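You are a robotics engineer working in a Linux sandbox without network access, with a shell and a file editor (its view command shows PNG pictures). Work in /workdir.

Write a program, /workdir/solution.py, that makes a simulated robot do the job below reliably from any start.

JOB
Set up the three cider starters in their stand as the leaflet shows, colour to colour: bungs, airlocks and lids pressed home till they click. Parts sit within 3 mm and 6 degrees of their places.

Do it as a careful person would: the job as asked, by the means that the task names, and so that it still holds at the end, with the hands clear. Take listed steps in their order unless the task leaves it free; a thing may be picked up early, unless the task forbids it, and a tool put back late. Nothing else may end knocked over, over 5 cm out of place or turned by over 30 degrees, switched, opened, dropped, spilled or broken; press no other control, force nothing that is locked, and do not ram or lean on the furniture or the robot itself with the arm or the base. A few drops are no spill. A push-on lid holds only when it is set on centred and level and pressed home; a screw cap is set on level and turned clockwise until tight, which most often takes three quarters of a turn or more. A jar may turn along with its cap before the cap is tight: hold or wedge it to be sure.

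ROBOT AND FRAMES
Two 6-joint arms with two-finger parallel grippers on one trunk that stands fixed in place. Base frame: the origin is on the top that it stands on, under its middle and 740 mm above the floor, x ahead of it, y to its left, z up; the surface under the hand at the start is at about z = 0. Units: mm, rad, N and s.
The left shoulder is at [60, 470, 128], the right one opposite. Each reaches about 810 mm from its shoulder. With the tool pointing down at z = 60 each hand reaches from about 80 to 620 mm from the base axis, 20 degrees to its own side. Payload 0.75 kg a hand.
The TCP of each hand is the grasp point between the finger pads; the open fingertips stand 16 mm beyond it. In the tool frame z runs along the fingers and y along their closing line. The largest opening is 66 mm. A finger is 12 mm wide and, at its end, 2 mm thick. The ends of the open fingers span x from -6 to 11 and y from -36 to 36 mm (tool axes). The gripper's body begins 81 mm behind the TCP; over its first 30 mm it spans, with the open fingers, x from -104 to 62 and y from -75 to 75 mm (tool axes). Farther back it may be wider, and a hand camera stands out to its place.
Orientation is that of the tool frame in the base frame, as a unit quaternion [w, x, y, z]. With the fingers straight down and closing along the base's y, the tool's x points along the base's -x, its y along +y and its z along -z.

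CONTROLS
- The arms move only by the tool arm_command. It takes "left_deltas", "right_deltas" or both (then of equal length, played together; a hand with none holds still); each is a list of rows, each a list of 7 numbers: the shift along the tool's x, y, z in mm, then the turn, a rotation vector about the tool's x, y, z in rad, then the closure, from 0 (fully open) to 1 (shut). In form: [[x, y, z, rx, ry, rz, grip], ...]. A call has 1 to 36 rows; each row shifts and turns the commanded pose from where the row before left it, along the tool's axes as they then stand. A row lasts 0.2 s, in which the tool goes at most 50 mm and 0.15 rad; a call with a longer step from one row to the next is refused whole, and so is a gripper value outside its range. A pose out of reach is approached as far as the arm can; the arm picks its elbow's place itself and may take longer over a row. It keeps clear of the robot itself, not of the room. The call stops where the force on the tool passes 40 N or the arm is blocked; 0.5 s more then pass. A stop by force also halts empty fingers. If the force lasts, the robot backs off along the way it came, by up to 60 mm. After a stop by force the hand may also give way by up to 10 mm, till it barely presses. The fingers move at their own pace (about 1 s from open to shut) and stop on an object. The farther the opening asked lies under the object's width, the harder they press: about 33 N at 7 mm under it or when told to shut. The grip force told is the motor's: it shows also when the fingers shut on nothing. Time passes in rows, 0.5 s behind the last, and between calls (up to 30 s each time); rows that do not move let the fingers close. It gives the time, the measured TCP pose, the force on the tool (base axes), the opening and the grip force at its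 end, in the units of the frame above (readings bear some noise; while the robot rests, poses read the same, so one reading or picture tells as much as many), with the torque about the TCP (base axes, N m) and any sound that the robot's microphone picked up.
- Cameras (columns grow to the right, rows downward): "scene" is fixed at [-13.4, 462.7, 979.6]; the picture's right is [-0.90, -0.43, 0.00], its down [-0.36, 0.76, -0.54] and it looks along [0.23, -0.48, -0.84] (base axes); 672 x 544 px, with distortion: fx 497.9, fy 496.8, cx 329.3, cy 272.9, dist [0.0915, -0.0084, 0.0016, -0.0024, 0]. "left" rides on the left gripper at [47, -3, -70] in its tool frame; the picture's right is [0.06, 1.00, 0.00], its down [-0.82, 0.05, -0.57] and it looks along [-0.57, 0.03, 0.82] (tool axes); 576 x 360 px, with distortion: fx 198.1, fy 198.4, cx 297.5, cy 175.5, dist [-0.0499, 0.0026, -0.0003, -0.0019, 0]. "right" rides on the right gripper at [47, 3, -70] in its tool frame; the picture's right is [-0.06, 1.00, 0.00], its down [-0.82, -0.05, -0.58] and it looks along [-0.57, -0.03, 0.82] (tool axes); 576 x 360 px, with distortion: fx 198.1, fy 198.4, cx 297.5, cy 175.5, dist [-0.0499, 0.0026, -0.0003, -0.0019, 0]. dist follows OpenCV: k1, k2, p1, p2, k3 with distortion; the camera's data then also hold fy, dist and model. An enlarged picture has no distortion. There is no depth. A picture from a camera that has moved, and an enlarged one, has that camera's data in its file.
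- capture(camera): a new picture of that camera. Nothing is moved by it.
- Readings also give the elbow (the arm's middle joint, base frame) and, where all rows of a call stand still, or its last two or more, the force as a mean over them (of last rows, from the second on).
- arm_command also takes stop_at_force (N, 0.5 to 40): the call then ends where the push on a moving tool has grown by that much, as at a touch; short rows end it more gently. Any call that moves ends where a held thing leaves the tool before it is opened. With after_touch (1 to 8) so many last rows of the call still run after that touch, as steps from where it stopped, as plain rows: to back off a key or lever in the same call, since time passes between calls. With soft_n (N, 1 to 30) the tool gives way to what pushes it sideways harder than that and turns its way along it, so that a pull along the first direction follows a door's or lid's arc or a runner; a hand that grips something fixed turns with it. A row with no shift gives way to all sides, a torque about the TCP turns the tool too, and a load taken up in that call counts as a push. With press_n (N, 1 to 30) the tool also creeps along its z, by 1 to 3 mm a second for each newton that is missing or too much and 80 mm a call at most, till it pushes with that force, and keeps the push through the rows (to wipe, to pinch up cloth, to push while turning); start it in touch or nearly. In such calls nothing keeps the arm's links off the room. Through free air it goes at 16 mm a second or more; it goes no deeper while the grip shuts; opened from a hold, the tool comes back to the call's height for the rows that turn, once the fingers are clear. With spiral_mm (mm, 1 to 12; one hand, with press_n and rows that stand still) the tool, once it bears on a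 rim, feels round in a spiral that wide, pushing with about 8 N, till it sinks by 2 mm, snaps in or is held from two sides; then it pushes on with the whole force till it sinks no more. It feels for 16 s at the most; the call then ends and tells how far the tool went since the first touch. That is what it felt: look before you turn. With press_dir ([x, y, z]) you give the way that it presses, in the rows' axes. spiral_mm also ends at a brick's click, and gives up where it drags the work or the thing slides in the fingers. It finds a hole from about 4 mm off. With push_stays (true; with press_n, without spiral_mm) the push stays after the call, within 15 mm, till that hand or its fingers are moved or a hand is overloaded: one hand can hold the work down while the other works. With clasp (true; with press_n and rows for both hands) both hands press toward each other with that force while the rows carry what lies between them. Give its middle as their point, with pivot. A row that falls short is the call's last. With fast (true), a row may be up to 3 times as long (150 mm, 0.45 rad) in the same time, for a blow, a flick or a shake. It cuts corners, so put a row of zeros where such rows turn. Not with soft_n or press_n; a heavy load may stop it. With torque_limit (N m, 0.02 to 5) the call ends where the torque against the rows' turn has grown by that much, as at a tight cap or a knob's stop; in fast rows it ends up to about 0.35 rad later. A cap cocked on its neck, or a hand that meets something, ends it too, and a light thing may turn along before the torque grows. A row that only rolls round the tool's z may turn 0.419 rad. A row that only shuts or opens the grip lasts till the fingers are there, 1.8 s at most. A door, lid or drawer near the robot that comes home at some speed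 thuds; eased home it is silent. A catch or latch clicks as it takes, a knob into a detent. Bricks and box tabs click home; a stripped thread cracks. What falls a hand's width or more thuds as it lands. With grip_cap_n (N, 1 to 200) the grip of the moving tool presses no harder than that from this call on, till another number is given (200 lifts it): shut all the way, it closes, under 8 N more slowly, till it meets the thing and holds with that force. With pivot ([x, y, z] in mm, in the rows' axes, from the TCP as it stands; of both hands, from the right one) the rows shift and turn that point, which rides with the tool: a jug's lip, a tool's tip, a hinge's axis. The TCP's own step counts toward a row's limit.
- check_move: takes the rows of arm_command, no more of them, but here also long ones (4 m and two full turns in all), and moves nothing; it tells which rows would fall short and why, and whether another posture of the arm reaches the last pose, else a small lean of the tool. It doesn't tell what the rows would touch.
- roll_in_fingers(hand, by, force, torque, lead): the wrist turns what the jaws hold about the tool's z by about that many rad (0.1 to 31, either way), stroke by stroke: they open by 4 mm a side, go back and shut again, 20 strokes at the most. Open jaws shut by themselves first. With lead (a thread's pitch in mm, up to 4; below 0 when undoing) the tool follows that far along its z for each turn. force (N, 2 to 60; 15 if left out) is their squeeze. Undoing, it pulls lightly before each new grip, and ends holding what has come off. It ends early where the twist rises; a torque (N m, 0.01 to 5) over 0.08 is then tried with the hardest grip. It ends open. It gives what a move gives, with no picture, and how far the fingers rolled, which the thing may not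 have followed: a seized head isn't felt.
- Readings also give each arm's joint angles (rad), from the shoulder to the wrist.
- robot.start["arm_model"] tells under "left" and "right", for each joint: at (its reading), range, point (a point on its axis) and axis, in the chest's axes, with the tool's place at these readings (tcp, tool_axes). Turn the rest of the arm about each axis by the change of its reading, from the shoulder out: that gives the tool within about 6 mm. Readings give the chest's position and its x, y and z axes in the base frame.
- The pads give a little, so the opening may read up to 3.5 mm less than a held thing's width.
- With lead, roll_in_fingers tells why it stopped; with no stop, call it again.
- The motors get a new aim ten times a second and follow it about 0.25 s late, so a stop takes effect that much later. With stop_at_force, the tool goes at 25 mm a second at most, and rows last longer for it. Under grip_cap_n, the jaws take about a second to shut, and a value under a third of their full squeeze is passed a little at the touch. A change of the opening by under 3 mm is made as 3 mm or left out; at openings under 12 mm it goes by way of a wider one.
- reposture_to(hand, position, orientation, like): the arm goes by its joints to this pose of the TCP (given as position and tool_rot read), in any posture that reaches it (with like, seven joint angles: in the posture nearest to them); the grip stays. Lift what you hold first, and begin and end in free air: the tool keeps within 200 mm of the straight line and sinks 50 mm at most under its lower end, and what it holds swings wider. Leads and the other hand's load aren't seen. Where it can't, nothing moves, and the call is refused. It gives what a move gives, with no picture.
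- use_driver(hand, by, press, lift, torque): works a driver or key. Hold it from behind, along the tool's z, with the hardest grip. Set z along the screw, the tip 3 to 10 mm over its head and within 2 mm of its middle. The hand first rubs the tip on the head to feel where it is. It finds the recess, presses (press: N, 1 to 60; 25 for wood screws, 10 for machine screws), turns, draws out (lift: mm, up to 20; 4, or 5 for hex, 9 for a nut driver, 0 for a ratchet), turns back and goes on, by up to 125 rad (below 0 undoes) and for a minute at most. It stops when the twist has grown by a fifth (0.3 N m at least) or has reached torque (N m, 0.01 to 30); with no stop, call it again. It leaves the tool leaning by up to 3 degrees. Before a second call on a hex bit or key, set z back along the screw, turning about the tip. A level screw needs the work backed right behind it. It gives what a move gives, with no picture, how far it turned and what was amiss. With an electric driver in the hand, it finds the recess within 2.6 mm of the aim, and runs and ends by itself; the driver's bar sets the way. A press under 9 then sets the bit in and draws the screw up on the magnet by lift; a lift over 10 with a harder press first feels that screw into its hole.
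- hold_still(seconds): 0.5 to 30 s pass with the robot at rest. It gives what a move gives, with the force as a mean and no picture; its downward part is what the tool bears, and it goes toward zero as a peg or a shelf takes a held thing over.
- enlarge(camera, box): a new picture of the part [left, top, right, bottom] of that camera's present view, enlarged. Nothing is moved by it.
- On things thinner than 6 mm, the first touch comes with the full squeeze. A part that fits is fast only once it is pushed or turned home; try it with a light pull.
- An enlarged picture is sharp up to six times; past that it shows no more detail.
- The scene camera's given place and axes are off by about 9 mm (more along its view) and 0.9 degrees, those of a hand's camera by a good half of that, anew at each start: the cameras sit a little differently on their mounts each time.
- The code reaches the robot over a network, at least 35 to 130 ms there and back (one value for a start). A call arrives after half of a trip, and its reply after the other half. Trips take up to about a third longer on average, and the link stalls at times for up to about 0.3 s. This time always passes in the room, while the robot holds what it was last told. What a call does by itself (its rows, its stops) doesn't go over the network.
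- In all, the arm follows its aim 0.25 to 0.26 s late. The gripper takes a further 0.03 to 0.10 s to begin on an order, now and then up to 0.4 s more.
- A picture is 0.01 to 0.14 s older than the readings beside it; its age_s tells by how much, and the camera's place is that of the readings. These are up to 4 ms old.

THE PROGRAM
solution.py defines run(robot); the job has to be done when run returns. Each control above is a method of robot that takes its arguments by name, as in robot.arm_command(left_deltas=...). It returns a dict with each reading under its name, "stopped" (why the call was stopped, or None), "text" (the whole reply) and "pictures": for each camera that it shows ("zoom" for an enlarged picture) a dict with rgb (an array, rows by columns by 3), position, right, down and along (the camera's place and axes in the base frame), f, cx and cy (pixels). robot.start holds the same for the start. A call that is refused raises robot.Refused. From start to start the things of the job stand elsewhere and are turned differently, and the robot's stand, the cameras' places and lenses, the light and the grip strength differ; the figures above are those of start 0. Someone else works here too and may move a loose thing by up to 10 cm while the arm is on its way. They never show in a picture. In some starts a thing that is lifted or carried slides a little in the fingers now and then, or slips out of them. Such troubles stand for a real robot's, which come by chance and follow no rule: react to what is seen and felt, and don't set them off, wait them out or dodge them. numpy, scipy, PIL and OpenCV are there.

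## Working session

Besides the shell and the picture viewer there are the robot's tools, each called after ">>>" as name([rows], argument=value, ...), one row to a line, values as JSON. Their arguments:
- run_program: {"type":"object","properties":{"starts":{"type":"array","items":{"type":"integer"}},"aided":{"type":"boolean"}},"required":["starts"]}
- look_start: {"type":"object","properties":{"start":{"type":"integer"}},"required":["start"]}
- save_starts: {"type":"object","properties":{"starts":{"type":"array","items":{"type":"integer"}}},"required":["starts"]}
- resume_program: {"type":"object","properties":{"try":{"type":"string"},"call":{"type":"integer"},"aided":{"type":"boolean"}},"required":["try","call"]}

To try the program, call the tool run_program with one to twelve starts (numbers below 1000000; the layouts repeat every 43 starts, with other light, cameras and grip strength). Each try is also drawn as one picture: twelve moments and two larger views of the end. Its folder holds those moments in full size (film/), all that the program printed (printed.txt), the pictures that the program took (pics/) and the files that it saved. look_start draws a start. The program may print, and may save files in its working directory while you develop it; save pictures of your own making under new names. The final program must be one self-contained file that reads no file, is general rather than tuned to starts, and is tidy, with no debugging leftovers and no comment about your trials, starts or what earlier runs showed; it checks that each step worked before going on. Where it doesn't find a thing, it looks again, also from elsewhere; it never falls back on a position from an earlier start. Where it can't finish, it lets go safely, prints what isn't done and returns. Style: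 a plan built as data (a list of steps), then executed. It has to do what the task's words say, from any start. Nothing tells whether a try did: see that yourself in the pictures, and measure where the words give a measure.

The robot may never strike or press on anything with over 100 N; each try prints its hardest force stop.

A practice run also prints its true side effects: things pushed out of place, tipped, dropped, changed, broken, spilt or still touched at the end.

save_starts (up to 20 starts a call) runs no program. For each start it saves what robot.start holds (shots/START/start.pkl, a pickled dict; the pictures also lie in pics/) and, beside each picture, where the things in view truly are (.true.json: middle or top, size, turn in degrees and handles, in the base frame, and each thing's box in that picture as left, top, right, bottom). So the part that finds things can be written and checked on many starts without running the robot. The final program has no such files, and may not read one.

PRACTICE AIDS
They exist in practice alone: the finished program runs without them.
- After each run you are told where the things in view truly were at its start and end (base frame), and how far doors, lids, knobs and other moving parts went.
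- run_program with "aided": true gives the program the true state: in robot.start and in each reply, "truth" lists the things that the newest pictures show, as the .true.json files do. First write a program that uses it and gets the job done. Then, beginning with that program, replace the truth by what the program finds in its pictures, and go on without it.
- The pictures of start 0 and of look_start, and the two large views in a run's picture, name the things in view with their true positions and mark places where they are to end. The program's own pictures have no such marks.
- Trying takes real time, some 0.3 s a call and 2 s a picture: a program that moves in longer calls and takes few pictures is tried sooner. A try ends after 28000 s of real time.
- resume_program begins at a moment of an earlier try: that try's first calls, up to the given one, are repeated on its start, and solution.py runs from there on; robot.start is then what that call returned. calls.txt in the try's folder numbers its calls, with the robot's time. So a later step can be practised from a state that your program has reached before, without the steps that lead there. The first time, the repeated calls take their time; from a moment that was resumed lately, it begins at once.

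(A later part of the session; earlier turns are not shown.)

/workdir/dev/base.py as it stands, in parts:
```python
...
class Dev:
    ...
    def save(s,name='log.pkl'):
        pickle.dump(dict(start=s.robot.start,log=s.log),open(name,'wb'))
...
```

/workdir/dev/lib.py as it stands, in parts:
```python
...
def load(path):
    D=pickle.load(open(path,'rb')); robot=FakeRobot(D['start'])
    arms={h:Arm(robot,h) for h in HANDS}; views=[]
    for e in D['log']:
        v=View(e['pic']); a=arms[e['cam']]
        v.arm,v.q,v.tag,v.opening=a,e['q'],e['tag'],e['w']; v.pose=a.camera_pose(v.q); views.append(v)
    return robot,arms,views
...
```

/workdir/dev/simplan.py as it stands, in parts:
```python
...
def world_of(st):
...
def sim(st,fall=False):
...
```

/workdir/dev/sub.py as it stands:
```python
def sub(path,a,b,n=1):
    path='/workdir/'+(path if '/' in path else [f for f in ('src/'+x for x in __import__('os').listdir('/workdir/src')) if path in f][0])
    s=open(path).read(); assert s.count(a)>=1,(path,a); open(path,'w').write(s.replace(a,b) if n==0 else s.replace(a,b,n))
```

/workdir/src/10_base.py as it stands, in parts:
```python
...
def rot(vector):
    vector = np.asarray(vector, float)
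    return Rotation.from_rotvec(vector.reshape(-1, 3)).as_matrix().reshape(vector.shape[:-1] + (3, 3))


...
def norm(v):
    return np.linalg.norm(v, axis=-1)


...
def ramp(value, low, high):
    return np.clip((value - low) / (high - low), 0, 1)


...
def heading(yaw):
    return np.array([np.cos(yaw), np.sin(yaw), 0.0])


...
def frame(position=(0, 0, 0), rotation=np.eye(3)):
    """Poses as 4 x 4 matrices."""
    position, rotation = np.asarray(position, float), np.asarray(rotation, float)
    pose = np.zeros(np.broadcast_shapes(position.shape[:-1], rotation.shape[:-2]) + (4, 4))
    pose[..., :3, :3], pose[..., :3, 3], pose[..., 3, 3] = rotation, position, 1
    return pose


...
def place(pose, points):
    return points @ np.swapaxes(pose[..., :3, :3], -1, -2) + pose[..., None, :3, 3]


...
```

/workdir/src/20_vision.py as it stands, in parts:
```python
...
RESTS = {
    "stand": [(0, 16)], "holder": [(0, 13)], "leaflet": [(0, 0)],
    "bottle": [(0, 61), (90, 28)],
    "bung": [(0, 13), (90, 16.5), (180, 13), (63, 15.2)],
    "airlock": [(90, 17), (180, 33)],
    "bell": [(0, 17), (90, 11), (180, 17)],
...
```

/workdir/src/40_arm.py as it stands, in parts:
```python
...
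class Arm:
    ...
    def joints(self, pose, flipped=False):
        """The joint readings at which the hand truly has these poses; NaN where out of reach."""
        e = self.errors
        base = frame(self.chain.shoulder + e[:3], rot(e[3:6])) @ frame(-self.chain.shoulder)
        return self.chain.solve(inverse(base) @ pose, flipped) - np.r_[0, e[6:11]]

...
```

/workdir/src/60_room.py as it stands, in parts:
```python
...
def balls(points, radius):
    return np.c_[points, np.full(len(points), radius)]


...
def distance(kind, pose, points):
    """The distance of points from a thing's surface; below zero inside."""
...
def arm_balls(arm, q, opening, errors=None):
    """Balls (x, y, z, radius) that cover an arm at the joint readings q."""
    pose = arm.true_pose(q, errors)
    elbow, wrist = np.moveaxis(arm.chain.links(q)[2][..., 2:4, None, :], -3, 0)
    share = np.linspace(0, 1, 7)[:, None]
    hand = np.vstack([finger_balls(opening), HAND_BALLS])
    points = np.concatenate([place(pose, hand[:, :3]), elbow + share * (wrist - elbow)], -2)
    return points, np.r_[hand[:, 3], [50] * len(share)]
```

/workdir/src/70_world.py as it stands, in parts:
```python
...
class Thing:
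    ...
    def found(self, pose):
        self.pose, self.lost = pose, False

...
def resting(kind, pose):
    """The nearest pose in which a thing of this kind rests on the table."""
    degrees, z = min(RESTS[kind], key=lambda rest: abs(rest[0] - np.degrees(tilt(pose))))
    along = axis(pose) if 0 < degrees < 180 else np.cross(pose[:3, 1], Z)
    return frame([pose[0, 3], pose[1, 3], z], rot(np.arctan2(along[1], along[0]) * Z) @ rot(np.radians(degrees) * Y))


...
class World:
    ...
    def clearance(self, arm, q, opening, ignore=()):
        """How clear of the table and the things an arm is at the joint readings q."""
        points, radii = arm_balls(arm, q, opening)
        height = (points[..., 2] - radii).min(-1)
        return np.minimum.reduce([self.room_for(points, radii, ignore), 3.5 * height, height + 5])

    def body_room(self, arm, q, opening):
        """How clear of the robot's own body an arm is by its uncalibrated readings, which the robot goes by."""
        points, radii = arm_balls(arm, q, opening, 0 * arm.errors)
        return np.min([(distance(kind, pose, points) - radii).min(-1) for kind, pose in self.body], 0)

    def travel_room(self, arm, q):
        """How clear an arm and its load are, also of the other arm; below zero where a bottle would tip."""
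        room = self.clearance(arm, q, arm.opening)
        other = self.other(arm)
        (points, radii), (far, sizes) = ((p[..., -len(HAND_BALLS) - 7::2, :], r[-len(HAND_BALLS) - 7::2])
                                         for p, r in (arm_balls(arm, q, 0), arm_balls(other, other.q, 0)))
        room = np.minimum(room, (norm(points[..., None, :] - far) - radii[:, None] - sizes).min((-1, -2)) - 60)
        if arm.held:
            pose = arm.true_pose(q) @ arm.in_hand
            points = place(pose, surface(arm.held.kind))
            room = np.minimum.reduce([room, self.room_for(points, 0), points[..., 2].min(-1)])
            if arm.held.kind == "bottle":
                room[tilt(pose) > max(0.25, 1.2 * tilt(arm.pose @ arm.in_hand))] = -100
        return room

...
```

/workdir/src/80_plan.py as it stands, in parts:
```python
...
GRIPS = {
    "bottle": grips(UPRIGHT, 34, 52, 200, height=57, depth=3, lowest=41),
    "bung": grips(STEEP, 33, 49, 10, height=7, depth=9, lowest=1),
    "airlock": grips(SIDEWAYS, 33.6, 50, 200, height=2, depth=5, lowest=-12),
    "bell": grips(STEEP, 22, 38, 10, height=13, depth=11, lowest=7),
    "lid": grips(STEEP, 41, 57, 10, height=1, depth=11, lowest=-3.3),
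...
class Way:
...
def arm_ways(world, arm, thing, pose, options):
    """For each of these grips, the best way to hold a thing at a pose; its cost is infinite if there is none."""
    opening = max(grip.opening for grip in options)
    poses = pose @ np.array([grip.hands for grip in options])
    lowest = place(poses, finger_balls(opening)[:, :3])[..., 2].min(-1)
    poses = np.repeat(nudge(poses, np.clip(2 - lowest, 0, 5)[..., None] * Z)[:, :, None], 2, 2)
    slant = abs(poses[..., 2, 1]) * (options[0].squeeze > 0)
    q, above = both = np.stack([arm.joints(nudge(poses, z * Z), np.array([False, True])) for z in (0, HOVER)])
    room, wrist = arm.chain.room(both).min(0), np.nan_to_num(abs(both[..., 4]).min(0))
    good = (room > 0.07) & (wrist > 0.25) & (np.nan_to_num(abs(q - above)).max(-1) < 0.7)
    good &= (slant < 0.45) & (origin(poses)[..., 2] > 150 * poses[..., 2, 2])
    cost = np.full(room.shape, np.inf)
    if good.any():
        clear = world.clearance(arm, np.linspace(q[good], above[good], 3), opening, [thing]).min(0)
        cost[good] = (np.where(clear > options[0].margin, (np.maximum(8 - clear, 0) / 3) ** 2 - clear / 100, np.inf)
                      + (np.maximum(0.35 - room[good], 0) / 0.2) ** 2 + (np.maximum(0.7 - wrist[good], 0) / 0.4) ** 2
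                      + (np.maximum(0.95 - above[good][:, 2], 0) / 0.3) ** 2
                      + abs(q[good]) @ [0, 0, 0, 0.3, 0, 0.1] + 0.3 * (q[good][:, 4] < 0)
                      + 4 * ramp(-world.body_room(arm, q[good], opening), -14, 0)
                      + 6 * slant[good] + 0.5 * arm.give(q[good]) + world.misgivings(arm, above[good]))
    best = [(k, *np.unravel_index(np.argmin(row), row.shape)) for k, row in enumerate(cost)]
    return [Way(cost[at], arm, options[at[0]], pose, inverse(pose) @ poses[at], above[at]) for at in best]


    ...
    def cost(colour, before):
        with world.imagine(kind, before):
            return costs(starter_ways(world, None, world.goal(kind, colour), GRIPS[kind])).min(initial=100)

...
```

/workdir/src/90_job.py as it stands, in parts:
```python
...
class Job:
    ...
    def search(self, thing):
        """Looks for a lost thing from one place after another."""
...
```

```bash
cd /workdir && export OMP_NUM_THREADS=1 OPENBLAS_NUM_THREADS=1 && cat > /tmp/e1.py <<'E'
exec(open('/workdir/dev/sub.py').read())
sub('room','''    return points, np.r_[hand[:, 3], [50] * len(share)]
''','''    return points, np.r_[hand[:, 3], [50] * len(share)]


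# The robot refuses to let these balls meet: those of an arm's base, and those of a finger and its rail.
BASE_GUARD = balls(np.array([[37, 26, 58], [37, -26, 58], [-22, 42, 58], [-22, -42, 58]]), 62)
HAND_GUARD = np.array([[3, 0, 7, 21], [-7, 11, -24, 23], [-20, 22, -43, 16], [19, 20, -39, 17], [-4, 62, -96, 35]])


def guard_room(arm, q, opening):
    """How much nearer to its base and to the mast the robot lets an arm come.  It goes by the bare readings."""
    side = HAND_GUARD[:, :3] + np.outer([1, 1, 1, 1, 0], Y) * opening / 2
    hand = place(arm.chain.pose(q), np.r_[side, side * [1, -1, 1]]) - arm.chain.shoulder * [1, 1, 0]
    base = (norm(hand[..., None, :] - BASE_GUARD[:, :3]) - BASE_GUARD[:, 3]).min(-1) - np.tile(HAND_GUARD[:, 3], 2)
    points, radii = arm_balls(arm, q, opening, 0 * arm.errors)
    return np.minimum(base.min(-1), (distance("mast", frame(), points) - radii).min(-1))
''')
sub('world','''    def body_room(self, arm, q, opening):
        """How clear of the robot's own body an arm is by its uncalibrated readings, which the robot goes by."""
        points, radii = arm_balls(arm, q, opening, 0 * arm.errors)
        return np.min([(distance(kind, pose, points) - radii).min(-1) for kind, pose in self.body], 0)

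''','')
sub('plan','''        clear = world.clearance(arm, np.linspace(q[good], above[good], 3), opening, [thing]).min(0)
''','''        descent = np.linspace(q[good], above[good], 3)
        clear = world.clearance(arm, descent, opening, [thing]).min(0)
''')
sub('plan','''4 * ramp(-world.body_room(arm, q[good], opening), -14, 0)''','''(np.maximum(14 - guard_room(arm, descent, opening).min(0), 0) / 4) ** 2''')
E
python3 /tmp/e1.py; cat > /tmp/g1.py <<'E'
exec(open('/workdir/dev/simplan.py').read().split("def sim(")[0])
# check guard model against data
B=pickle.load(open('/tmp/B.pkl','rb')); print(B[0].keys())
job,w=world_of(1)
for t in w.parts: t.lost=True; t.pose=None
w.walls=np.array([690,700,-570.])
a=w.arms[0]
for kind in ('bung','bottle','lid','bell'):
  t=next(t for t in w.parts if t.kind==kind)
  for bear in (-60,0,37,70):
    line=[]
    for r in (120,130,142,155,170,190):
        pose=resting(kind,frame(a.chain.shoulder*[1,1,0]+r*heading(np.radians(bear)),rot(np.radians(RESTS[kind][0][0])*Y)))
        t.found(pose)
        W=arm_ways(w,a,t,pose,GRIPS[kind]); b=min(W,key=lambda x:x.cost)
        if b.cost==np.inf: line.append('%d: --'%r); continue
        q=a.joints(pose@b.hand,b.above[4]<0)
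        line.append('%d: l%d c%.0f g%.0f'%(r,b.grip.lean,b.cost,guard_room(a,np.linspace(q,b.above,5),b.grip.opening).min()))
    print(kind,bear,' | '.join(line))
  t.lost=True; t.pose=None
E
python3 /tmp/g1.py; grep -n "cannot\|??\|PICK\|RECOVER" runs/036_start37/trace.txt | head -20; head -5 runs/036_start37/printed.txt
```

```text
dict_keys(['run', 'arm', 'hit', 'rad', 'q', 'opening', 'pose', 'room', 'shoulder'])
bung -60 120: l-25 c18 g-2 | 130: l-25 c1 g12 | 142: l-25 c-0 g20 | 155: l-12 c-0 g33 | 170: l-12 c-0 g47 | 190: l-12 c-0 g67
bung 0 120: l-25 c11 g2 | 130: l-25 c0 g12 | 142: l-25 c-0 g24 | 155: l-12 c-0 g35 | 170: l-12 c-0 g50 | 190: l-12 c-0 g70
bung 37 120: -- | 130: l-25 c6 g4 | 142: l-25 c0 g15 | 155: l-12 c0 g28 | 170: l-12 c-0 g42 | 190: l-12 c0 g61
bung 70 120: -- | 130: -- | 142: l38 c17 g-2 | 155: l60 c4 g9 | 170: l0 c3 g13 | 190: l-12 c1 g17
bottle -60 120: l-25 c0 g13 | 130: l-25 c0 g21 | 142: l-25 c-0 g31 | 155: l-25 c-0 g43 | 170: l-25 c-0 g56 | 190: l-25 c-0 g75
bottle 0 120: l-25 c0 g16 | 130: l-25 c0 g24 | 142: l-25 c-0 g34 | 155: l-25 c-0 g46 | 170: l-25 c-0 g60 | 190: l-25 c-0 g78
bottle 37 120: l-25 c1 g10 | 130: l-25 c0 g18 | 142: l-25 c-0 g27 | 155: l-25 c-0 g38 | 170: l-12 c-0 g52 | 190: l-12 c-0 g70
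bottle 70 120: l12 c1 g14 | 130: l12 c0 g18 | 142: l-12 c0 g21 | 155: l0 c0 g32 | 170: l0 c0 g49 | 190: l-12 c1 g63
lid -60 120: l-25 c17 g-2 | 130: l-25 c0 g13 | 142: l-25 c0 g20 | 155: l-12 c0 g32 | 170: l-12 c0 g47 | 190: l-12 c0 g67
lid 0 120: l-25 c11 g2 | 130: l-25 c0 g12 | 142: l-25 c0 g24 | 155: l-12 c0 g36 | 170: l-12 c0 g50 | 190: l-12 c0 g70
lid 37 120: -- | 130: l-25 c5 g5 | 142: l-25 c0 g16 | 155: l-12 c0 g27 | 170: l-12 c0 g42 | 190: l-12 c0 g61
lid 70 120: -- | 130: -- | 142: l38 c23 g-3 | 155: l50 c9 g3 | 170: l0 c7 g6 | 190: l-12 c1 g11
bell -60 120: l-25 c16 g-1 | 130: l-25 c0 g12 | 142: l-25 c-0 g21 | 155: l-25 c-0 g34 | 170: l-12 c-0 g48 | 190: l-12 c-0 g68
bell 0 120: l-25 c9 g3 | 130: l-25 c0 g13 | 142: l-25 c-0 g25 | 155: l-25 c-0 g38 | 170: l-12 c-0 g51 | 190: l-12 c-0 g71
bell 37 120: l-25 c25 g-5 | 130: l-25 c6 g5 | 142: l-25 c-0 g16 | 155: l-25 c-0 g29 | 170: l-12 c-0 g43 | 190: l-12 c-0 g62
bell 70 120: l60 c44 g-11 | 130: l-25 c16 g-2 | 142: l38 c9 g4 | 155: l50 c2 g12 | 170: l60 c2 g12 | 190: l-12 c1 g23
1:  68 t  92 PICK green bung green False
4:  74 t 133     ?? left hand out of reach, approached as far as the arm can row 1 (row 1: the arm would meet the robot's body; short by 10.0 mm and 0.0 rad) | rows 3 q [ 0.09 -0.22  2.47  0.34  1.46 -2.65]
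5:  74 t 133 RECOVER the left arm cannot get there
6:  78 t 137 PICK green bung green False
7:  81 t 155     ?? left hand out of reach, approached as far as the arm can row 34 (row 34: the arm would meet the robot's body; short by 18.0 mm and 0.0 rad) | rows 34 q [ 0.1  -0.29  2.46 -2.79 -1.55  0.51]
8:  81 t 155 RECOVER the left arm cannot get there
9:  85 t 159 PICK green bung green False
10:  88 t 176     ?? left hand out of reach, approached as far as the arm can row 29 (row 29: the arm would meet the robot's body; short by 9.0 mm and 0.052 rad) | rows 30 q [ 0.08 -0.26  2.47  0.27  1.39 -2.57]
11:  88 t 176 RECOVER the left arm cannot get there
12:  92 t 179 PICK green bung green False
13:  95 t 196     ?? left hand out of reach, approached as far as the arm can row 28 (row 28: the arm would meet the robot's body; short by 9.0 mm and 0.035 rad) | rows 28 q [ 0.1  -0.26  2.46 -2.78 -1.47  0.48]
14:  95 t 196 RECOVER the left arm cannot get there
15:  99 t 200 PICK green bung green False
16: 102 t 217     ?? left hand out of reach, approached as far as the arm can row 32 (row 32: the arm would meet the robot's body; short by 5.0 mm and 0.035 rad) | rows 32 q [ 0.1  -0.26  2.47  0.34  1.44 -2.64]
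17: 102 t 217 RECOVER the left arm cannot get there
gauge [ 2.6 -1.9] -0.16 err [ 1.3  0.5  1.1  0.3  1.5  0.8  0.4 18.6  0.7  0.7  0.8  0.7  1.   0.3  0.2  0.4] BAD ['green airlock'] walls [ 780.  612. -564.] holder [ 436. -148.] leaflet [532. 192.]
t: 132.7
left_position: [181.0, 548.7, 86.7]
left_tool_rot: [-0.074, 0.916, -0.25, -0.305]
left_force: [-0.3, -1.3, 4.2]
```

```bash
cd /workdir && export OMP_NUM_THREADS=1 OPENBLAS_NUM_THREADS=1 && cat > /tmp/e1.py <<'E'
exec(open('/workdir/dev/sub.py').read())
sub('plan','''        clear = world.clearance(arm, descent, opening, [thing]).min(0)
        cost[good] = (np.where(clear > options[0].margin, (np.maximum(8 - clear, 0) / 3) ** 2 - clear / 100, np.inf)
''','''        clear, allowed = world.clearance(arm, descent, opening, [thing]).min(0), guard_room(arm, descent, opening).min(0)
        cost[good] = (np.where(clear > options[0].margin, (np.maximum(8 - clear, 0) / 3) ** 2 - clear / 100, np.inf)
                      + np.where(allowed > -3, (np.maximum(14 - allowed, 0) / 4) ** 2, np.inf)
''')
sub('plan','''                      + (np.maximum(14 - guard_room(arm, descent, opening).min(0), 0) / 4) ** 2
''','')
sub('plan','''        clear, allowed = world.clearance(arm, descent, opening, [thing]).min(0), guard_room(arm, descent, opening).min(0)
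''','''        clear = world.clearance(arm, descent, opening, [thing]).min(0)
        allowed = guard_room(arm, descent, opening).min(0)
''')
sub('world','''        room = self.clearance(arm, q, arm.opening)
        other''','''        room = np.minimum(self.clearance(arm, q, arm.opening), guard_room(arm, q, arm.opening) + 5)
        other''')
E
python3 /tmp/e1.py; time python3 dev/simplan.py $(seq 0 19) > /tmp/sim_new.txt 2>&1; grep -c . /tmp/sim_new.txt; grep -n "FAIL\|LOOP\|ASIDE\|Error" /tmp/sim_new.txt | cut -c1-200; grep "^start" /tmp/sim_new.txt | cut -c1-80
```

```text
Still running in the background as job /tmp/bash_jobs.1000/3c40d7d11b9a (pid 6791).
```

```bash
cd /workdir && cat > /tmp/s6.py <<'E'
import pickle,glob,numpy as np,sys
for p in sorted(glob.glob('/workdir/runs/02[156]_*/log.pkl')):
    try: L=pickle.load(open(p,'rb'))['log']
    except Exception: continue
    S={}
    for i,e in enumerate(L):
        T=e['reply'].get('truth') or []
        if e['name'] not in ('capture','enlarge'): continue
        for b in [t for t in T if t['name']=='float bell' and abs(t['centre'][2]-165)<1.5]:
            for a in [t for t in T if t['name'].endswith('airlock') and np.linalg.norm(np.subtract(t['centre'],b['centre']))<12]:
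                lid=[t for t in T if t['name']==a['name']+' lid']
                lz=lid[0]['centre'][2] if lid else -1
                S.setdefault(a['name'],[]).append((i,e['tag'],tuple(np.subtract(b['centre'],a['centre'])[:2]),tuple(a['centre'][:2]),lz,b['tilt']))
    for k,s in S.items():
        d=np.subtract(s[-1][2],s[0][2])
        if abs(d).max()>=2:
            print(p.split('/')[-2],k)
            last=None
            for x in s:
                if last is None or x[2:4]!=last[2:4]: 
                    if last is not None: print('      prev',last[0],last[1],'lidz',last[4])
                    print('   ',x[0],x[1],'off',[int(v) for v in x[2]],'cup',x[3],'lidz',x[4],'tilt',x[5])
                last=x
E
python3 /tmp/s6.py 2>&1 | head -150
```

```text
021_start12 green airlock
    586 top bell off [-1, 1] cup (405.0, 50.0) lidz 6.0 tilt 0
      prev 710 top green lid lidz 190.0
    725 top green lid off [1, 0] cup (405.0, 50.0) lidz 189.0 tilt 0
021_start18 yellow airlock
    511 top bell off [-1, 2] cup (125.0, 146.0) lidz -1 tilt 0
      prev 600 top bell lidz 203.0
    613 top yellow lid off [0, 0] cup (125.0, 145.0) lidz 190.0 tilt 0
021_start19 yellow airlock
    509 top bell off [0, 1] cup (407.0, 221.0) lidz 6.0 tilt 0
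      prev 670 top yellow lid lidz 190.0
    683 top yellow lid off [2, 0] cup (406.0, 222.0) lidz 189.0 tilt 0
021_start19 red airlock
    606 top bell off [-1, -3] cup (447.0, 35.0) lidz 6.0 tilt 0
      prev 767 top red lid lidz 190.0
    780 top red lid off [0, -1] cup (446.0, 35.0) lidz 189.0 tilt 0
025_start44 red airlock
    674 top bell off [1, 0] cup (398.0, 175.0) lidz 6.0 tilt 0
      prev 743 top bell lidz 6.0
    747 held yellow lid off [1, -1] cup (398.0, 175.0) lidz 6.0 tilt 0
      prev 755 top yellow lid lidz 6.0
    767 top yellow lid off [1, 0] cup (398.0, 175.0) lidz 6.0 tilt 0
      prev 767 top yellow lid lidz 6.0
    903 put red lid off [1, -1] cup (398.0, 175.0) lidz 246.0 tilt 0
      prev 906 top bell lidz 246.0
    912 held red lid off [1, 0] cup (398.0, 175.0) lidz 190.0 tilt 0
      prev 920 top red lid lidz 190.0
    933 top red lid off [-1, 0] cup (398.0, 175.0) lidz 189.0 tilt 0
025_start44 green airlock
    715 top bell off [-2, 0] cup (422.0, 83.0) lidz 6.0 tilt 0
      prev 823 top bell lidz 247.0
    831 held green lid off [-1, -1] cup (421.0, 84.0) lidz 191.0 tilt 0
      prev 831 held green lid lidz 191.0
    839 top green lid off [-2, -1] cup (422.0, 84.0) lidz 190.0 tilt 0
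      prev 839 top green lid lidz 190.0
    853 top green lid off [-1, -1] cup (422.0, 84.0) lidz 189.0 tilt 0
      prev 920 top red lid lidz 189.0
    933 top red lid off [0, -1] cup (421.0, 84.0) lidz 189.0 tilt 0
025_start47 red airlock
    673 top bell off [2, 1] cup (389.0, 286.0) lidz 6.0 tilt 0
      prev 804 top bell lidz 248.0
    810 held red lid off [2, 0] cup (389.0, 286.0) lidz 190.0 tilt 0
      prev 810 held red lid lidz 190.0
    818 top red lid off [2, 1] cup (389.0, 286.0) lidz 190.0 tilt 0
      prev 818 top red lid lidz 190.0
    833 top red lid off [2, -1] cup (389.0, 286.0) lidz 189.0 tilt 0
025_start60 green airlock
    795 top bell off [-1, 1] cup (407.0, 1.0) lidz 6.0 tilt 0
      prev 925 top yellow lid lidz 6.0
    937 top yellow lid off [-1, 0] cup (407.0, 2.0) lidz 6.0 tilt 0
      prev 981 top green lid lidz 190.0
    995 top green lid off [-1, -1] cup (407.0, 2.0) lidz 189.0 tilt 0
026_start49 yellow airlock
    574 top bell off [0, -2] cup (423.0, 11.0) lidz 6.0 tilt 0
      prev 679 top bell lidz 220.0
    688 held yellow lid off [0, -1] cup (423.0, 11.0) lidz 193.0 tilt 0
      prev 688 held yellow lid lidz 193.0
    692 held yellow lid off [-1, -1] cup (422.0, 11.0) lidz 205.0 tilt 0
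      prev 720 top yellow lid lidz 190.0
    733 top yellow lid off [0, 1] cup (422.0, 11.0) lidz 189.0 tilt 0
026_start49 green airlock
    615 top bell off [0, 2] cup (330.0, 17.0) lidz 6.0 tilt 0
      prev 758 top bell lidz 244.0
    765 held green lid off [0, 1] cup (330.0, 17.0) lidz 190.0 tilt 0
      prev 765 held green lid lidz 190.0
    773 top green lid off [0, 2] cup (330.0, 17.0) lidz 190.0 tilt 0
      prev 773 top green lid lidz 190.0
    789 top green lid off [-2, -2] cup (330.0, 17.0) lidz 189.0 tilt 0
026_start51 red airlock
    644 top bell off [-2, 3] cup (261.0, 109.0) lidz 6.0 tilt 0
      prev 833 top bell lidz 217.0
    838 held red lid off [-1, 2] cup (260.0, 110.0) lidz 190.0 tilt 0
      prev 846 top red lid lidz 190.0
    857 top red lid off [0, 1] cup (260.0, 110.0) lidz 189.0 tilt 0
026_start51 green airlock
    701 top bell off [1, 0] cup (259.0, 14.0) lidz 6.0 tilt 0
      prev 739 top yellow lid lidz 6.0
    750 top yellow lid off [0, 0] cup (259.0, 14.0) lidz 6.0 tilt 0
      prev 781 held green lid lidz 191.0
    790 top green lid off [1, 1] cup (259.0, 14.0) lidz 190.0 tilt 0
      prev 790 top green lid lidz 190.0
    806 top green lid off [1, 2] cup (259.0, 14.0) lidz 189.0 tilt 0
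026_start52 yellow airlock
    644 top bell off [-1, 1] cup (367.0, 266.0) lidz 6.0 tilt 0
      prev 773 top yellow lid lidz 190.0
    787 top yellow lid off [1, 0] cup (367.0, 266.0) lidz 189.0 tilt 0
026_start55 red airlock
    774 top bell off [1, -1] cup (395.0, -45.0) lidz 6.0 tilt 0
      prev 903 top bell lidz 222.0
    910 held red lid off [1, 0] cup (396.0, -45.0) lidz 190.0 tilt 0
      prev 910 held red lid lidz 190.0
    918 top red lid off [1, -1] cup (395.0, -45.0) lidz 190.0 tilt 0
      prev 918 top red lid lidz 190.0
    930 top red lid off [2, 1] cup (395.0, -45.0) lidz 189.0 tilt 0
026_start57 red airlock
    700 top bell off [1, 0] cup (383.0, -146.0) lidz 6.0 tilt 0
      prev 877 top bell lidz 248.0
    884 held red lid off [0, 0] cup (383.0, -146.0) lidz 190.0 tilt 0
      prev 892 top red lid lidz 190.0
    910 top red lid off [2, 2] cup (383.0, -146.0) lidz 189.0 tilt 0
```

```bash
cd /workdir && cat /tmp/sim_new.txt | grep -n "FAIL\|LOOP\|ASIDE\|Error" | cut -c1-200; grep "^start" /tmp/sim_new.txt | cut -c1-80; python3 - <<'E'
import pickle
L=pickle.load(open('/workdir/runs/026_start49/log.pkl','rb'))['log']
for i in (773,789):
    e=L[i]; print(i,e['name'],e['args'])
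    for t in e['reply']['truth']: print('  ',t)
E
grep -n "^ 7[6-9][0-9]" runs/026_start49/trace.txt | cut -c1-150; cat dev/drag2.py | head -30; cat dev/cen.py; cat dev/drag.py
```

```text
20:  ASIDE bell [463.  57.  17.] L-12(4,3) [160. 140.  17.]
33:  ASIDE red airlock [488.  19.  17.] L120(7,6) [420. 560.  17.]
46:  ASIDE yellow airlock [467. -24.  17.] R78(8,5) [ 180. -120.   17.]
71:  ASIDE yellow airlock [ 480. -162.   17.] R-90(1,5) [200.  40.  17.]
start 0 stand [ 218. -155.] 72s waypoints max 2 []
start 1 stand [427.  84.] 64s waypoints max 2 []
start 2 stand [211.  81.] 57s waypoints max 3 []
start 3 stand [383. 128.] 57s waypoints max 2 []
start 4 stand [381. 190.] 66s waypoints max 2 []
start 5 stand [375.  86.] 100s waypoints max 2 []
start 6 stand [329.  21.] 42s waypoints max 2 []
start 7 stand [364.  39.] 80s waypoints max 3 []
start 8 stand [264.  14.] 53s waypoints max 3 []
start 9 stand [361. 171.] 66s waypoints max 2 []
start 10 stand [308.  69.] 46s waypoints max 2 []
start 11 stand [380. 150.] 81s waypoints max 2 []
start 12 stand [402.  50.] 41s waypoints max 2 []
start 13 stand [247. 120.] 49s waypoints max 2 []
start 14 stand [380. -50.] 58s waypoints max 2 []
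start 15 stand [401. 101.] 70s waypoints max 2 []
start 16 stand [380. 150.] 75s waypoints max 2 []
start 17 stand [403.   1.] 57s waypoints max 3 []
start 18 stand [218. 128.] 51s waypoints max 2 []
773 enlarge {'camera': 'right', 'box': [184, 0, 389, 127]}
   {'name': 'bottle stand', 'centre': [329.0, 21.0, 16.0], 'size': [300.0, 96.0, 32.0], 'yaw': 177.0, 'tilt': 0, 'foot_top_z': [0.0, 32.0]}
   {'name': 'yellow starter bottle', 'centre': [422.0, 11.0, 69.0], 'size': [56.0, 56.0, 122.0], 'yaw': 110.0, 'tilt': 0, 'foot_top_z': [8.0, 130.0]}
   {'name': 'float bell', 'centre': [422.0, 12.0, 165.0], 'size': [22.0, 22.0, 34.0], 'yaw': -55.0, 'tilt': 0, 'foot_top_z': [148.0, 182.0]}
   {'name': 'green starter bottle', 'centre': [330.0, 17.0, 69.0], 'size': [56.0, 56.0, 122.0], 'yaw': -45.0, 'tilt': 0, 'foot_top_z': [8.0, 130.0]}
   {'name': 'float bell', 'centre': [330.0, 19.0, 165.0], 'size': [22.0, 22.0, 34.0], 'yaw': 9.0, 'tilt': 0, 'foot_top_z': [148.0, 182.0]}
   {'name': 'red starter bottle', 'centre': [232.0, 23.0, 69.0], 'size': [56.0, 56.0, 122.0], 'yaw': 51.0, 'tilt': 0, 'foot_top_z': [8.0, 130.0]}
   {'name': 'float bell', 'centre': [234.0, 26.0, 165.0], 'size': [22.0, 22.0, 34.0], 'yaw': 142.0, 'tilt': 0, 'foot_top_z': [148.0, 182.0]}
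   {'name': 'yellow bung', 'centre': [422.0, 11.0, 131.0], 'size': [33.0, 31.0, 26.0], 'yaw': -172.0, 'tilt': 0, 'foot_top_z': [118.0, 144.0]}
   {'name': 'yellow airlock', 'centre': [422.0, 11.0, 157.0], 'size': [34.0, 34.0, 66.0], 'yaw': -105.0, 'tilt': 0, 'foot_top_z': [124.0, 190.0]}
   {'name': 'yellow airlock lid', 'centre': [422.0, 11.0, 189.0], 'size': [41.0, 41.0, 11.0], 'yaw': 121.0, 'tilt': 0, 'foot_top_z': [183.0, 194.0]}
   {'name': 'green bung', 'centre': [330.0, 17.0, 131.0], 'size': [33.0, 31.0, 26.0], 'yaw': 21.0, 'tilt': 0, 'foot_top_z': [118.0, 144.0]}
   {'name': 'green airlock', 'centre': [330.0, 17.0, 157.0], 'size': [34.0, 34.0, 66.0], 'yaw': -86.0, 'tilt': 0, 'foot_top_z': [124.0, 190.0]}
   {'name': 'green airlock lid', 'centre': [330.0, 17.0, 190.0], 'size': [41.0, 41.0, 11.0], 'yaw': -57.0, 'tilt': 0, 'foot_top_z': [185.0, 196.0]}
   {'name': 'red bung', 'centre': [232.0, 23.0, 131.0], 'size': [33.0, 31.0, 26.0], 'yaw': 133.0, 'tilt': 0, 'foot_top_z': [118.0, 144.0]}
   {'name': 'red airlock', 'centre': [232.0, 23.0, 157.0], 'size': [34.0, 34.0, 66.0], 'yaw': -139.0, 'tilt': 0, 'foot_top_z': [124.0, 190.0]}
   {'name': 'red airlock lid', 'centre': [264.0, -285.0, 6.0], 'size': [41.0, 41.0, 11.0], 'yaw': -36.0, 'tilt': 0, 'foot_top_z': [0.0, 11.0]}
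789 enlarge {'camera': 'right', 'box': [196, 3, 392, 125]}
   {'name': 'bottle stand', 'centre': [329.0, 21.0, 16.0], 'size': [300.0, 96.0, 32.0], 'yaw': 177.0, 'tilt': 0, 'foot_top_z': [0.0, 32.0]}
   {'name': 'yellow starter bottle', 'centre': [422.0, 11.0, 69.0], 'size': [56.0, 56.0, 122.0], 'yaw': 110.0, 'tilt': 0, 'foot_top_z': [8.0, 130.0]}
   {'name': 'float bell', 'centre': [422.0, 12.0, 165.0], 'size': [22.0, 22.0, 34.0], 'yaw': -55.0, 'tilt': 0, 'foot_top_z': [148.0, 182.0]}
   {'name': 'green starter bottle', 'centre': [330.0, 17.0, 69.0], 'size': [56.0, 56.0, 122.0], 'yaw': -46.0, 'tilt': 0, 'foot_top_z': [8.0, 130.0]}
   {'name': 'float bell', 'centre': [328.0, 15.0, 165.0], 'size': [22.0, 22.0, 34.0], 'yaw': 6.0, 'tilt': 0, 'foot_top_z': [148.0, 182.0]}
   {'name': 'red starter bottle', 'centre': [232.0, 23.0, 69.0], 'size': [56.0, 56.0, 122.0], 'yaw': 51.0, 'tilt': 0, 'foot_top_z': [8.0, 130.0]}
   {'name': 'float bell', 'centre': [233.0, 26.0, 165.0], 'size': [22.0, 22.0, 34.0], 'yaw': 142.0, 'tilt': 0, 'foot_top_z': [148.0, 182.0]}
   {'name': 'yellow bung', 'centre': [422.0, 11.0, 131.0], 'size': [33.0, 31.0, 26.0], 'yaw': -172.0, 'tilt': 0, 'foot_top_z': [118.0, 144.0]}
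   {'name': 'yellow airlock', 'centre': [422.0, 11.0, 157.0], 'size': [34.0, 34.0, 66.0], 'yaw': -105.0, 'tilt': 0, 'foot_top_z': [124.0, 190.0]}
   {'name': 'yellow airlock lid', 'centre': [422.0, 11.0, 189.0], 'size': [41.0, 41.0, 11.0], 'yaw': 121.0, 'tilt': 0, 'foot_top_z': [183.0, 194.0]}
   {'name': 'green bung', 'centre': [330.0, 17.0, 131.0], 'size': [33.0, 31.0, 26.0], 'yaw': 21.0, 'tilt': 0, 'foot_top_z': [118.0, 144.0]}
   {'name': 'green airlock', 'centre': [330.0, 17.0, 157.0], 'size': [34.0, 34.0, 66.0], 'yaw': -86.0, 'tilt': 0, 'foot_top_z': [124.0, 190.0]}
   {'name': 'green airlock lid', 'centre': [330.0, 17.0, 189.0], 'size': [41.0, 41.0, 11.0], 'yaw': -57.0, 'tilt': 0, 'foot_top_z': [183.0, 194.0]}
   {'name': 'red bung', 'centre': [232.0, 23.0, 131.0], 'size': [33.0, 31.0, 26.0], 'yaw': 133.0, 'tilt': 0, 'foot_top_z': [118.0, 144.0]}
   {'name': 'red airlock', 'centre': [232.0, 23.0, 157.0], 'size': [34.0, 34.0, 66.0], 'yaw': -139.0, 'tilt': 0, 'foot_top_z': [124.0, 190.0]}
   {'name': 'red airlock lid', 'centre': [264.0, -285.0, 6.0], 'size': [41.0, 41.0, 11.0], 'yaw': -36.0, 'tilt': 0, 'foot_top_z': [0.0, 11.0]}
336: 763 t 927     descend 9.5 miss [-0.4  0.6  0.6] [-0.1  0.2 -0.4]
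337: 764 t 928     sink 6.0 push 2 off [-0.7 -0.5  2.2] [-0.2  0.2 -0.4] Fz 5.1 
338: 765 t 929     sink 1.2 push 2 off [-0.7 -0.4  2.1] [ 0.1 -0.1 -0.4] Fz 0.9 
339: 766 t 929   see_held green lid sup 0.72/0.72 w 40.3 dG [-0.   0.   0.1] [ 0.  0. -0.] est-true [0.2 0.4 0.5] tilt 0/0 true [330.  17. 190.]
340: 770 t 934 FINISH green lid
341: 773 t 938   at right [336.  16. 267.] q [ 1.07  0.46  0.84 -0.03  1.42  0.02] miss [-2.9  1.8  0. ]
342: 774 t 938     white 0.0
343: 774 t 938   see_starter green lid sup 0.90/0.90 moved [-1.5 -0.1  1.4] est-true [-0.7  0.6 -0.1] tilt 0/0 true [330.  17. 190.]
344: 779 t 943     descend 7 miss [0.4 0.4 0.3] [ 0.2 -0.1 -0.3]
345: 780 t 944     sink 6.0 push 0 off [0.7 0.2 2.8] [ 0.  -0.1 -0. ] Fz 3.1 
346: 781 t 944     sink 1.0 push 4 off [ 0.5 -0.4  0.8] [-0.3 -0.1 -0. ] Fz 4.7 
347: 782 t 946     sink 1.0 push 7 off [-0.  -1.3  0.5] [-0.3  0.3 -0. ] Fz 7.7 
348: 783 t 947     sink 1.0 push 10 off [-1.9 -4.6  0.6] [-0.8  0.6  0.1] Fz 7.7 
349: 784 t 948     sink 1.0 push 14 off [-2.4 -4.4  0.5] [-0.9  0.6  0. ] Fz 18.7 
350: 785 t 949     !! right None snap F [5.1, 8.4, 25.0] w 20.4
351: 785 t 949     sink 1.0 push 18 off [-2.8 -5.6 -0.2] [-1.2  0.7  0. ] Fz 25.0 snap
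352: 790 t 954     white 0.0
353: 790 t 954   see_starter green lid sup 0.90/0.90 moved [ 0.8 -0.3 -1.5] est-true [ 0.1  0.3 -0.6] tilt 0/0 true [330.  17. 189.]
354: 790 t 954 PICK red lid red True
355: 793 t 962   at right [ 272. -289.   75.] q [ 0.65 -0.01  2.13  0.1   1.2  -2.56] miss [ 2.5 -1.4  0.4]
356: 795 t 962   see_part red lid sup 0.93/0.93 moved [-0.6 -0.2  1. ] est-true [-0.6 -0.   0.5] tilt 0/0 true [ 264. -285.    6.]
357: 797 t 965     descend 28 miss [-0.6  0.3 -1.2] [ 0.1 -0.2  0. ]
358: 799 t 966   see_part red lid sup 0.95/0.95 moved [-0.2  0.3  0.3] est-true [-0.8  0.3  0.7] tilt 1/0 true [ 264. -285.    6.]

def load_job(robot):
    run = next(r for r in __import__('glob').glob('/workdir/runs/029_*') if abs(pickle.load(open(r + '/state.pkl', 'rb'))['arms'][0]['opening'] - robot.start['left_gripper_width']) < 1
               and abs(pickle.load(open(r + '/log.pkl', 'rb'))['log'][pickle.load(open(r + '/state.pkl', 'rb'))['n'] - 1]['reply']['t'] - robot.start['t']) < 3)
    S = pickle.load(open(run + '/state.pkl', 'rb')); now = robot.start
    robot.start = pickle.load(open(run + '/log.pkl', 'rb'))['start']
    job = Job(robot); w = job.world
    for a, s in zip(w.arms, S['arms']): a.__dict__.update(s); a.take(now)
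    for t, s in zip(w.fixtures + w.parts, S['things']): t.__dict__.update(s)
    w.feet, w.walls, DEV.G = S['feet'], S['walls'], S['G']
    return job
def stroke(job, arm, thing, way, at, shift, push):
    hand = nudge(thing.pose @ way.hand, -12 * Z + at)
    arm.descend(hand, (30, 14, 4))
    left = arm.lower(hand, -4, push); p0 = arm.pose
    arm.go([nudge(arm.pose, shift)], 0.3, push); p1 = arm.pose
    arm.relax()
    arm.go([nudge(arm.pose, 4 * Z)], 0.05); p3 = arm.pose
    arm.go([nudge(arm.pose, 10 * Z)], 0.3)
    arm.glide(nudge(thing.pose @ way.hand, HOVER * Z)); arm.wait()
    return left, gap(hand, p0)[:3] + at, gap(p0, p1)[:3], gap(p0, p3)[:3]
def _run(robot):
    job = load_job(robot); world = job.world; rng = np.random.default_rng(2)
    thing = next(t for t in world.parts if t.kind == 'bell' and t.starter)
    way = cheapest(starter_ways(world, thing, thing.pose, STROKES), 'no way'); arm = way.arm; arm.grip = way.grip
    arm.set_opening(0); job.travel(arm, way.above); arm.look(); thing.home = False
    job.see_starter(arm, thing.starter); print('lean', way.grip.lean, arm.name)
    for k in range(16):
        before = DEV.off; back = (4, 6)[k % 2]; push = (1, 2.5)[k // 2 % 2]
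        u = -unit(before) if norm(before) > 1 else heading(rng.uniform(0, 6.28)); M = np.array([u, np.cross(Z, u)])

# ---- experiment: push a bell outwards, then let the real job centre it
def load_job(robot):
    run = next(r for r in __import__('glob').glob('/workdir/runs/029_*') if abs(pickle.load(open(r + '/state.pkl', 'rb'))['arms'][0]['opening'] - robot.start['left_gripper_width']) < 1
               and abs(pickle.load(open(r + '/log.pkl', 'rb'))['log'][pickle.load(open(r + '/state.pkl', 'rb'))['n'] - 1]['reply']['t'] - robot.start['t']) < 3)
    S = pickle.load(open(run + '/state.pkl', 'rb')); now = robot.start
    robot.start = pickle.load(open(run + '/log.pkl', 'rb'))['start']
    job = Job(robot); w = job.world
    for a, s in zip(w.arms, S['arms']): a.__dict__.update(s); a.take(now)
    for t, s in zip(w.fixtures + w.parts, S['things']): t.__dict__.update(s)
    w.feet, w.walls, DEV.G = S['feet'], S['walls'], S['G']
    return job
_centre = Job.centre
def centre(job, bell):
    before = bell.offset; DEV.left = None
    _centre(job, bell); arm = job.heading_for[0]; u = -unit(before); M = np.array([u, np.cross(Z, u)])
    if DEV.fake: print('  out', end=' '); before = DEV.real
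    print('d %.1f' % norm(before), 'dir %4.0f' % np.degrees(np.arctan2(*(arm.pose[:3, :2].T @ u)[::-1])), arm.name[0], 'lean %.0f/%.0f' % tuple(np.degrees(np.arcsin(arm.pose[2, :2]))), 'left %.1f' % DEV.left,
          None if bell.offset is None else 'got %s now %.1f' % ((M @ (bell.offset - before)).round(1), norm(bell.offset)))
Job.centre = centre
wrap_(Arm, 'lower', None, lambda s, r, *a: setattr(DEV, 'left', r))
def _run(robot):
    job = load_job(robot); world = job.world; rng = np.random.default_rng(3); DEV.limit = 30
    bell = next(t for t in world.parts if t.kind == 'bell' and t.starter)
    for a in world.arms: a.look()
    bell.home = False; job.finish(bell)
    for k in range(5):
        u = heading(k * 2.5 + 0.4); DEV.fake = True
        for _ in range(3):
            DEV.real = bell.offset if bell.offset is not None else 0 * X
            if DEV.real @ u > 1.5 and norm(DEV.real) > 2.4: break
            bell.offset, bell.home, bell.touches = -4.5 * u, False, 0
            job.attempt(job.centre, bell)
        DEV.fake = False; bell.touches = 0; bell.home = False
        job.work(bell, lambda: bell.home, bell.starter, True)
        print('ROUND', k, 'strokes', bell.touches, 'end', None if bell.offset is None else round(norm(bell.offset), 1))
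    job.withdraw()

# ---- experiment: one starter up to its bell, then strokes on the bell's top
BELL_TOP = [Edge(rings((10.75, 181.3)), "white")]
def bell_offset(view, foot):
    view.ink["blocked"][~view.silhouette([Edge(rings((13.7, 190)))], foot)] = 255
    start = best_shift([view], BELL_TOP, None, foot, shifts_within(3.5, 0.5))
    fit = fit_shape([view], BELL_TOP, None, foot, [3, 3, 0.01, 1e-4, 1e-4, 1e-4], (5, 3, 2), start)
    return (origin(fit.pose) - origin(foot)) * [1, 1, 0], fit
_b2 = bell_showing
def bell_showing(v, f):
    r = _b2(v, f); DEV.off, DEV.offfit = bell_offset(v, f); return r
STROKES = grips(STEEP, 0, 0, 0, height=29, depth=16, lowest=29)
def stroke(job, arm, thing, way, shift, push, pace):
    hand = nudge(thing.pose @ way.hand, -12 * Z - shift / 2)
    arm.descend(hand, (30, 14, 4))
    left = arm.lower(hand, -4, push); p0 = arm.pose
    arm.go([nudge(arm.pose, shift)], 0.3, push); p1 = arm.pose
    arm.relax(); p2 = arm.pose
    arm.go([nudge(arm.pose, 4 * Z)], pace); p3 = arm.pose
    arm.go([nudge(arm.pose, 10 * Z)], 0.3)
    arm.glide(nudge(hand, (HOVER + 12) * Z)); arm.wait()
    return 'left %.1f at %s moved %s %s %s' % (left, gap(hand, p0)[:2].round(1), *(gap(p0, p)[:3].round(1) for p in (p1, p2, p3)))
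def strokes(job, thing, n=14):
    world = job.world; rng = np.random.default_rng(1)
    way = cheapest(starter_ways(world, thing, thing.pose, STROKES), 'no way'); arm = way.arm; arm.grip = way.grip
    arm.set_opening(0); job.travel(arm, way.above); arm.look(); thing.home = False
    job.see_starter(arm, thing.starter); print('lean', way.grip.lean, arm.name, 'at', origin(arm.pose).round(0), 'give', arm.give(arm.q).round(2))
    for k in range(n):
        before = DEV.off; push = (1, 2.5)[k // 2 % 2]
        target = 0 * X if norm(before) > 1.8 else 3 * heading(rng.uniform(0, 6.28))
        s = stroke(job, arm, thing, way, target - before, push, 0.05)
        job.see_starter(arm, thing.starter)
        print('push', push, 'want', (target - before)[:2].round(1), 'got', (DEV.off - before)[:2].round(1), 'now %.1f' % norm(DEV.off), s, '%.2f %.2f' % (DEV.offfit.support, DEV.offfit.in_sight))
def save_job(job):
    arms = job.world.arms
    for a in arms: a.robot = None
    s, job.world.sightings = job.world.sightings, []
    pickle.dump(dict(arms=[{k: v for k, v in a.__dict__.items() if k in ('errors', 'closure', 'lead', 'mount', 'opening', 'q')} for a in arms],
                     things=[dict(t.__dict__) for t in job.world.fixtures + job.world.parts], feet=job.world.feet, walls=job.world.walls, G=DEV.G, n=len(DEV.R.log)), open('state.pkl', 'wb'))
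    for a in arms: a.robot = DEV.R
def _run(robot):
    job = Job(robot); job.survey(); job.make_room()
    colour = COLOURS[int(abs(robot.start['left_position'][0]) * 10) % 3]
    for kind in KINDS[:4]:
        thing = job.part_for(kind, colour)
        job.work(thing, lambda: thing.home, colour, True)
        if not thing.home: return print('failed', thing)
    job.world.arms[0].wait(); save_job(job); print(colour, 'state at call', len(DEV.R.log))
    strokes(job, thing)
    job.withdraw()
```

```bash
cd /workdir && cat > /tmp/s7.py <<'E'
import pickle,glob,numpy as np,sys,re
rows=[]
for p in sorted(glob.glob('/workdir/runs/02[12356]_*/log.pkl')):
    try: L=pickle.load(open(p,'rb'))['log']; T=open(p.replace('log.pkl','trace.txt')).read().split('\n')
    except Exception: continue
    def off(e,c):
        T=e['reply'].get('truth') or []
        a=[t for t in T if t['name']==c+' airlock']
        b=[t for t in T if a and t['name']=='float bell' and np.linalg.norm(np.subtract(t['centre'],a[0]['centre']))<12]
        return np.subtract(b[0]['centre'],a[0]['centre'])[:2] if b else None
    for k,l in enumerate(T):
        m=re.search(r'FINISH (\w+) lid',l)
        if not m: continue
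        seg=[]
        for x in T[k+1:]:
            if re.search('FINISH|PICK|PUT|RECOVER',x): break
            seg.append(x)
        sinks=[(float(re.search(r'push (\d+)',x).group(1)),np.array([float(v) for v in re.search(r'off \[(.*?)\]',x).group(1).split()]),'snap' in x) for x in seg if ' sink ' in x]
        sees=[int(x.split()[0]) for x in seg if 'see_starter' in x]
        q=[x for x in seg if ' at ' in x]
        if len(sees)<2 or not sinks or not sinks[-1][2]: continue
        a,b=off(L[sees[0]-1],m.group(1)),off(L[sees[1]-1],m.group(1))
        if a is None or b is None: continue
        drift=sinks[-1][1][:2]-sinks[0][1][:2]; last=sinks[-1][1][:2]-sinks[-2][1][:2]
        rows.append(np.r_[b-a,drift,sinks[-1][0],last,sinks[-1][1][:2],a,b])
        if abs(b-a).max()>=2: print(p.split('/')[-2],m.group(1),'shift',b-a,'drift',drift.round(1),'last',last.round(1),'push',sinks[-1][0],q[0].split('at')[1].split('miss')[0])
R=np.array(rows); np.save('/tmp/lid.npy',R); n=np.linalg.norm
print(len(R)); s=n(R[:,:2],axis=1); d=n(R[:,2:4],axis=1)
for lo,hi in ((0,1),(1,2),(2,3),(3,4),(4,6),(6,20)):
    k=(d>=lo)&(d<hi); print('drift',lo,hi,k.sum(),'rms shift',np.sqrt((s[k]**2).mean()).round(2),'>=2',(s[k]>=2).sum(),'along',((R[k,:2]*R[k,2:4]).sum(1)/d[k]).mean().round(2))
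for p in np.unique(R[:,4]):
    k=R[:,4]==p; print('push',p,k.sum(),np.sqrt((s[k]**2).mean()).round(2),'drift',d[k].mean().round(1))
E
python3 /tmp/s7.py 2>&1 | tail -50
```

```text
/tmp/s7.py:30: RuntimeWarning: invalid value encountered in divide
  k=(d>=lo)&(d<hi); print('drift',lo,hi,k.sum(),'rms shift',np.sqrt((s[k]**2).mean()).round(2),'>=2',(s[k]>=2).sum(),'along',((R[k,:2]*R[k,2:4]).sum(1)/d[k]).mean().round(2))
021_start12 green shift [ 2. -1.] drift [-3.7  3.3] last [-0.9  0.9] push 18.0  left [403.  51. 269.] q [-0.9   0.37  0.99  0.05  1.32 -0.11] 
021_start14 yellow shift [-1. -3.] drift [-3.6  5.2] last [-0.7  1.1] push 21.0  left [387.  41. 262.] q [-0.93  0.36  1.01  0.03  1.37 -0.18] 
021_start17 yellow shift [0. 2.] drift [-3.9  3.1] last [-0.3  0.5] push 18.0  left [411.  93. 268.] q [-0.82  0.26  1.16  0.03  1.28 -0.04] 
021_start19 yellow shift [ 2. -1.] drift [-1.2  0.6] last [-1.  -0.4] push 14.0  left [411. 221. 269.] q [-0.6   0.11  1.31 -0.03  1.53 -0.12] 
021_start19 red shift [1. 2.] drift [-3.3  2.9] last [-1.5  0.7] push 14.0  left [445.  35. 261.] q [-0.84  0.37  1.09 -0.01  1.06 -0.1 ] 
021_start6 yellow shift [0. 2.] drift [-2.4  3.8] last [-1.4  2.2] push 14.0  left [429.   5. 260.] q [-0.88  0.43  1.   -0.07  1.13  0.28] 
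025_start44 red shift [-2.  0.] drift [-1.9  1.2] last [0.  0.3] push 14.0  left [409. 170. 270.] q [-0.73  0.23  1.16  0.05  1.59  0.13] 
025_start47 yellow shift [ 2. -2.] drift [-1.9  1.8] last [0.  0.5] push 25.0  left [366.  92. 269.] q [-0.88  0.34  0.98 -0.02  1.63  0.15] 
025_start47 red shift [ 0. -2.] drift [-2.4  1.8] last [-0.4  0.3] push 21.0  left [394. 283. 266.] q [-0.52 -0.05  1.51  0.02  1.49 -0.01] 
025_start54 green shift [2. 0.] drift [-1.3  1.4] last [-1.   0.8] push 18.0  left [385. 149. 269.] q [-0.78  0.22  1.16  0.    1.55  0.11] 
025_start58 red shift [2. 0.] drift [-4.3  2.2] last [-0.9  0.4] push 14.0  left [361.  17. 268.] q [-1.06  0.43  0.9   0.2   1.41 -0.49] 
026_start45 red shift [2. 1.] drift [-3.  2.] last [0.4 0.4] push 18.0  left [310.  82. 263.] q [-1.01  0.22  1.18  0.01  1.54  0.01] 
026_start49 yellow shift [1. 2.] drift [-2.6 -4.1] last [ 0.3 -1.3] push 14.0  right [429.   4. 268.] q [ 0.9   0.45  0.94  0.08  1.12 -0.17] 
026_start49 green shift [-2. -4.] drift [-3.5 -5.8] last [-0.4 -1.2] push 18.0  right [336.  16. 267.] q [ 1.07  0.46  0.84 -0.03  1.42  0.02] 
026_start52 yellow shift [ 2. -1.] drift [-2.7  1. ] last [0.  0.2] push 18.0  left [371. 267. 265.] q [-0.59 -0.09  1.57 -0.01  1.44  0.  ] 
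026_start55 red shift [1. 2.] drift [-1.7 -1.9] last [-0.1 -0.7] push 10.0  right [395. -47. 266.] q [ 0.93  0.37  1.   -0.06  1.32  0.11] 
026_start57 red shift [2. 2.] drift [-2.4 -4.7] last [-0.5 -0.4] push 21.0  right [ 390. -144.  270.] q [ 0.77  0.23  1.13  0.03  1.57 -0.04] 
86
drift 0 1 8 rms shift 0.0 >=2 0 along nan
drift 1 2 19 rms shift 0.97 >=2 2 along -0.42
drift 2 3 29 rms shift 1.07 >=2 4 along -0.38
drift 3 4 11 rms shift 1.21 >=2 2 along -0.21
drift 4 6 16 rms shift 1.7 >=2 7 along -0.37
drift 6 20 3 rms shift 3.21 >=2 2 along 0.62
push 4.0 2 0.0 drift 0.4
push 7.0 6 0.71 drift 0.9
push 10.0 17 0.84 drift 2.2
push 14.0 33 1.13 drift 2.8
push 18.0 17 1.73 drift 3.6
push 21.0 10 1.67 drift 4.4
push 25.0 1 2.83 drift 2.6
```

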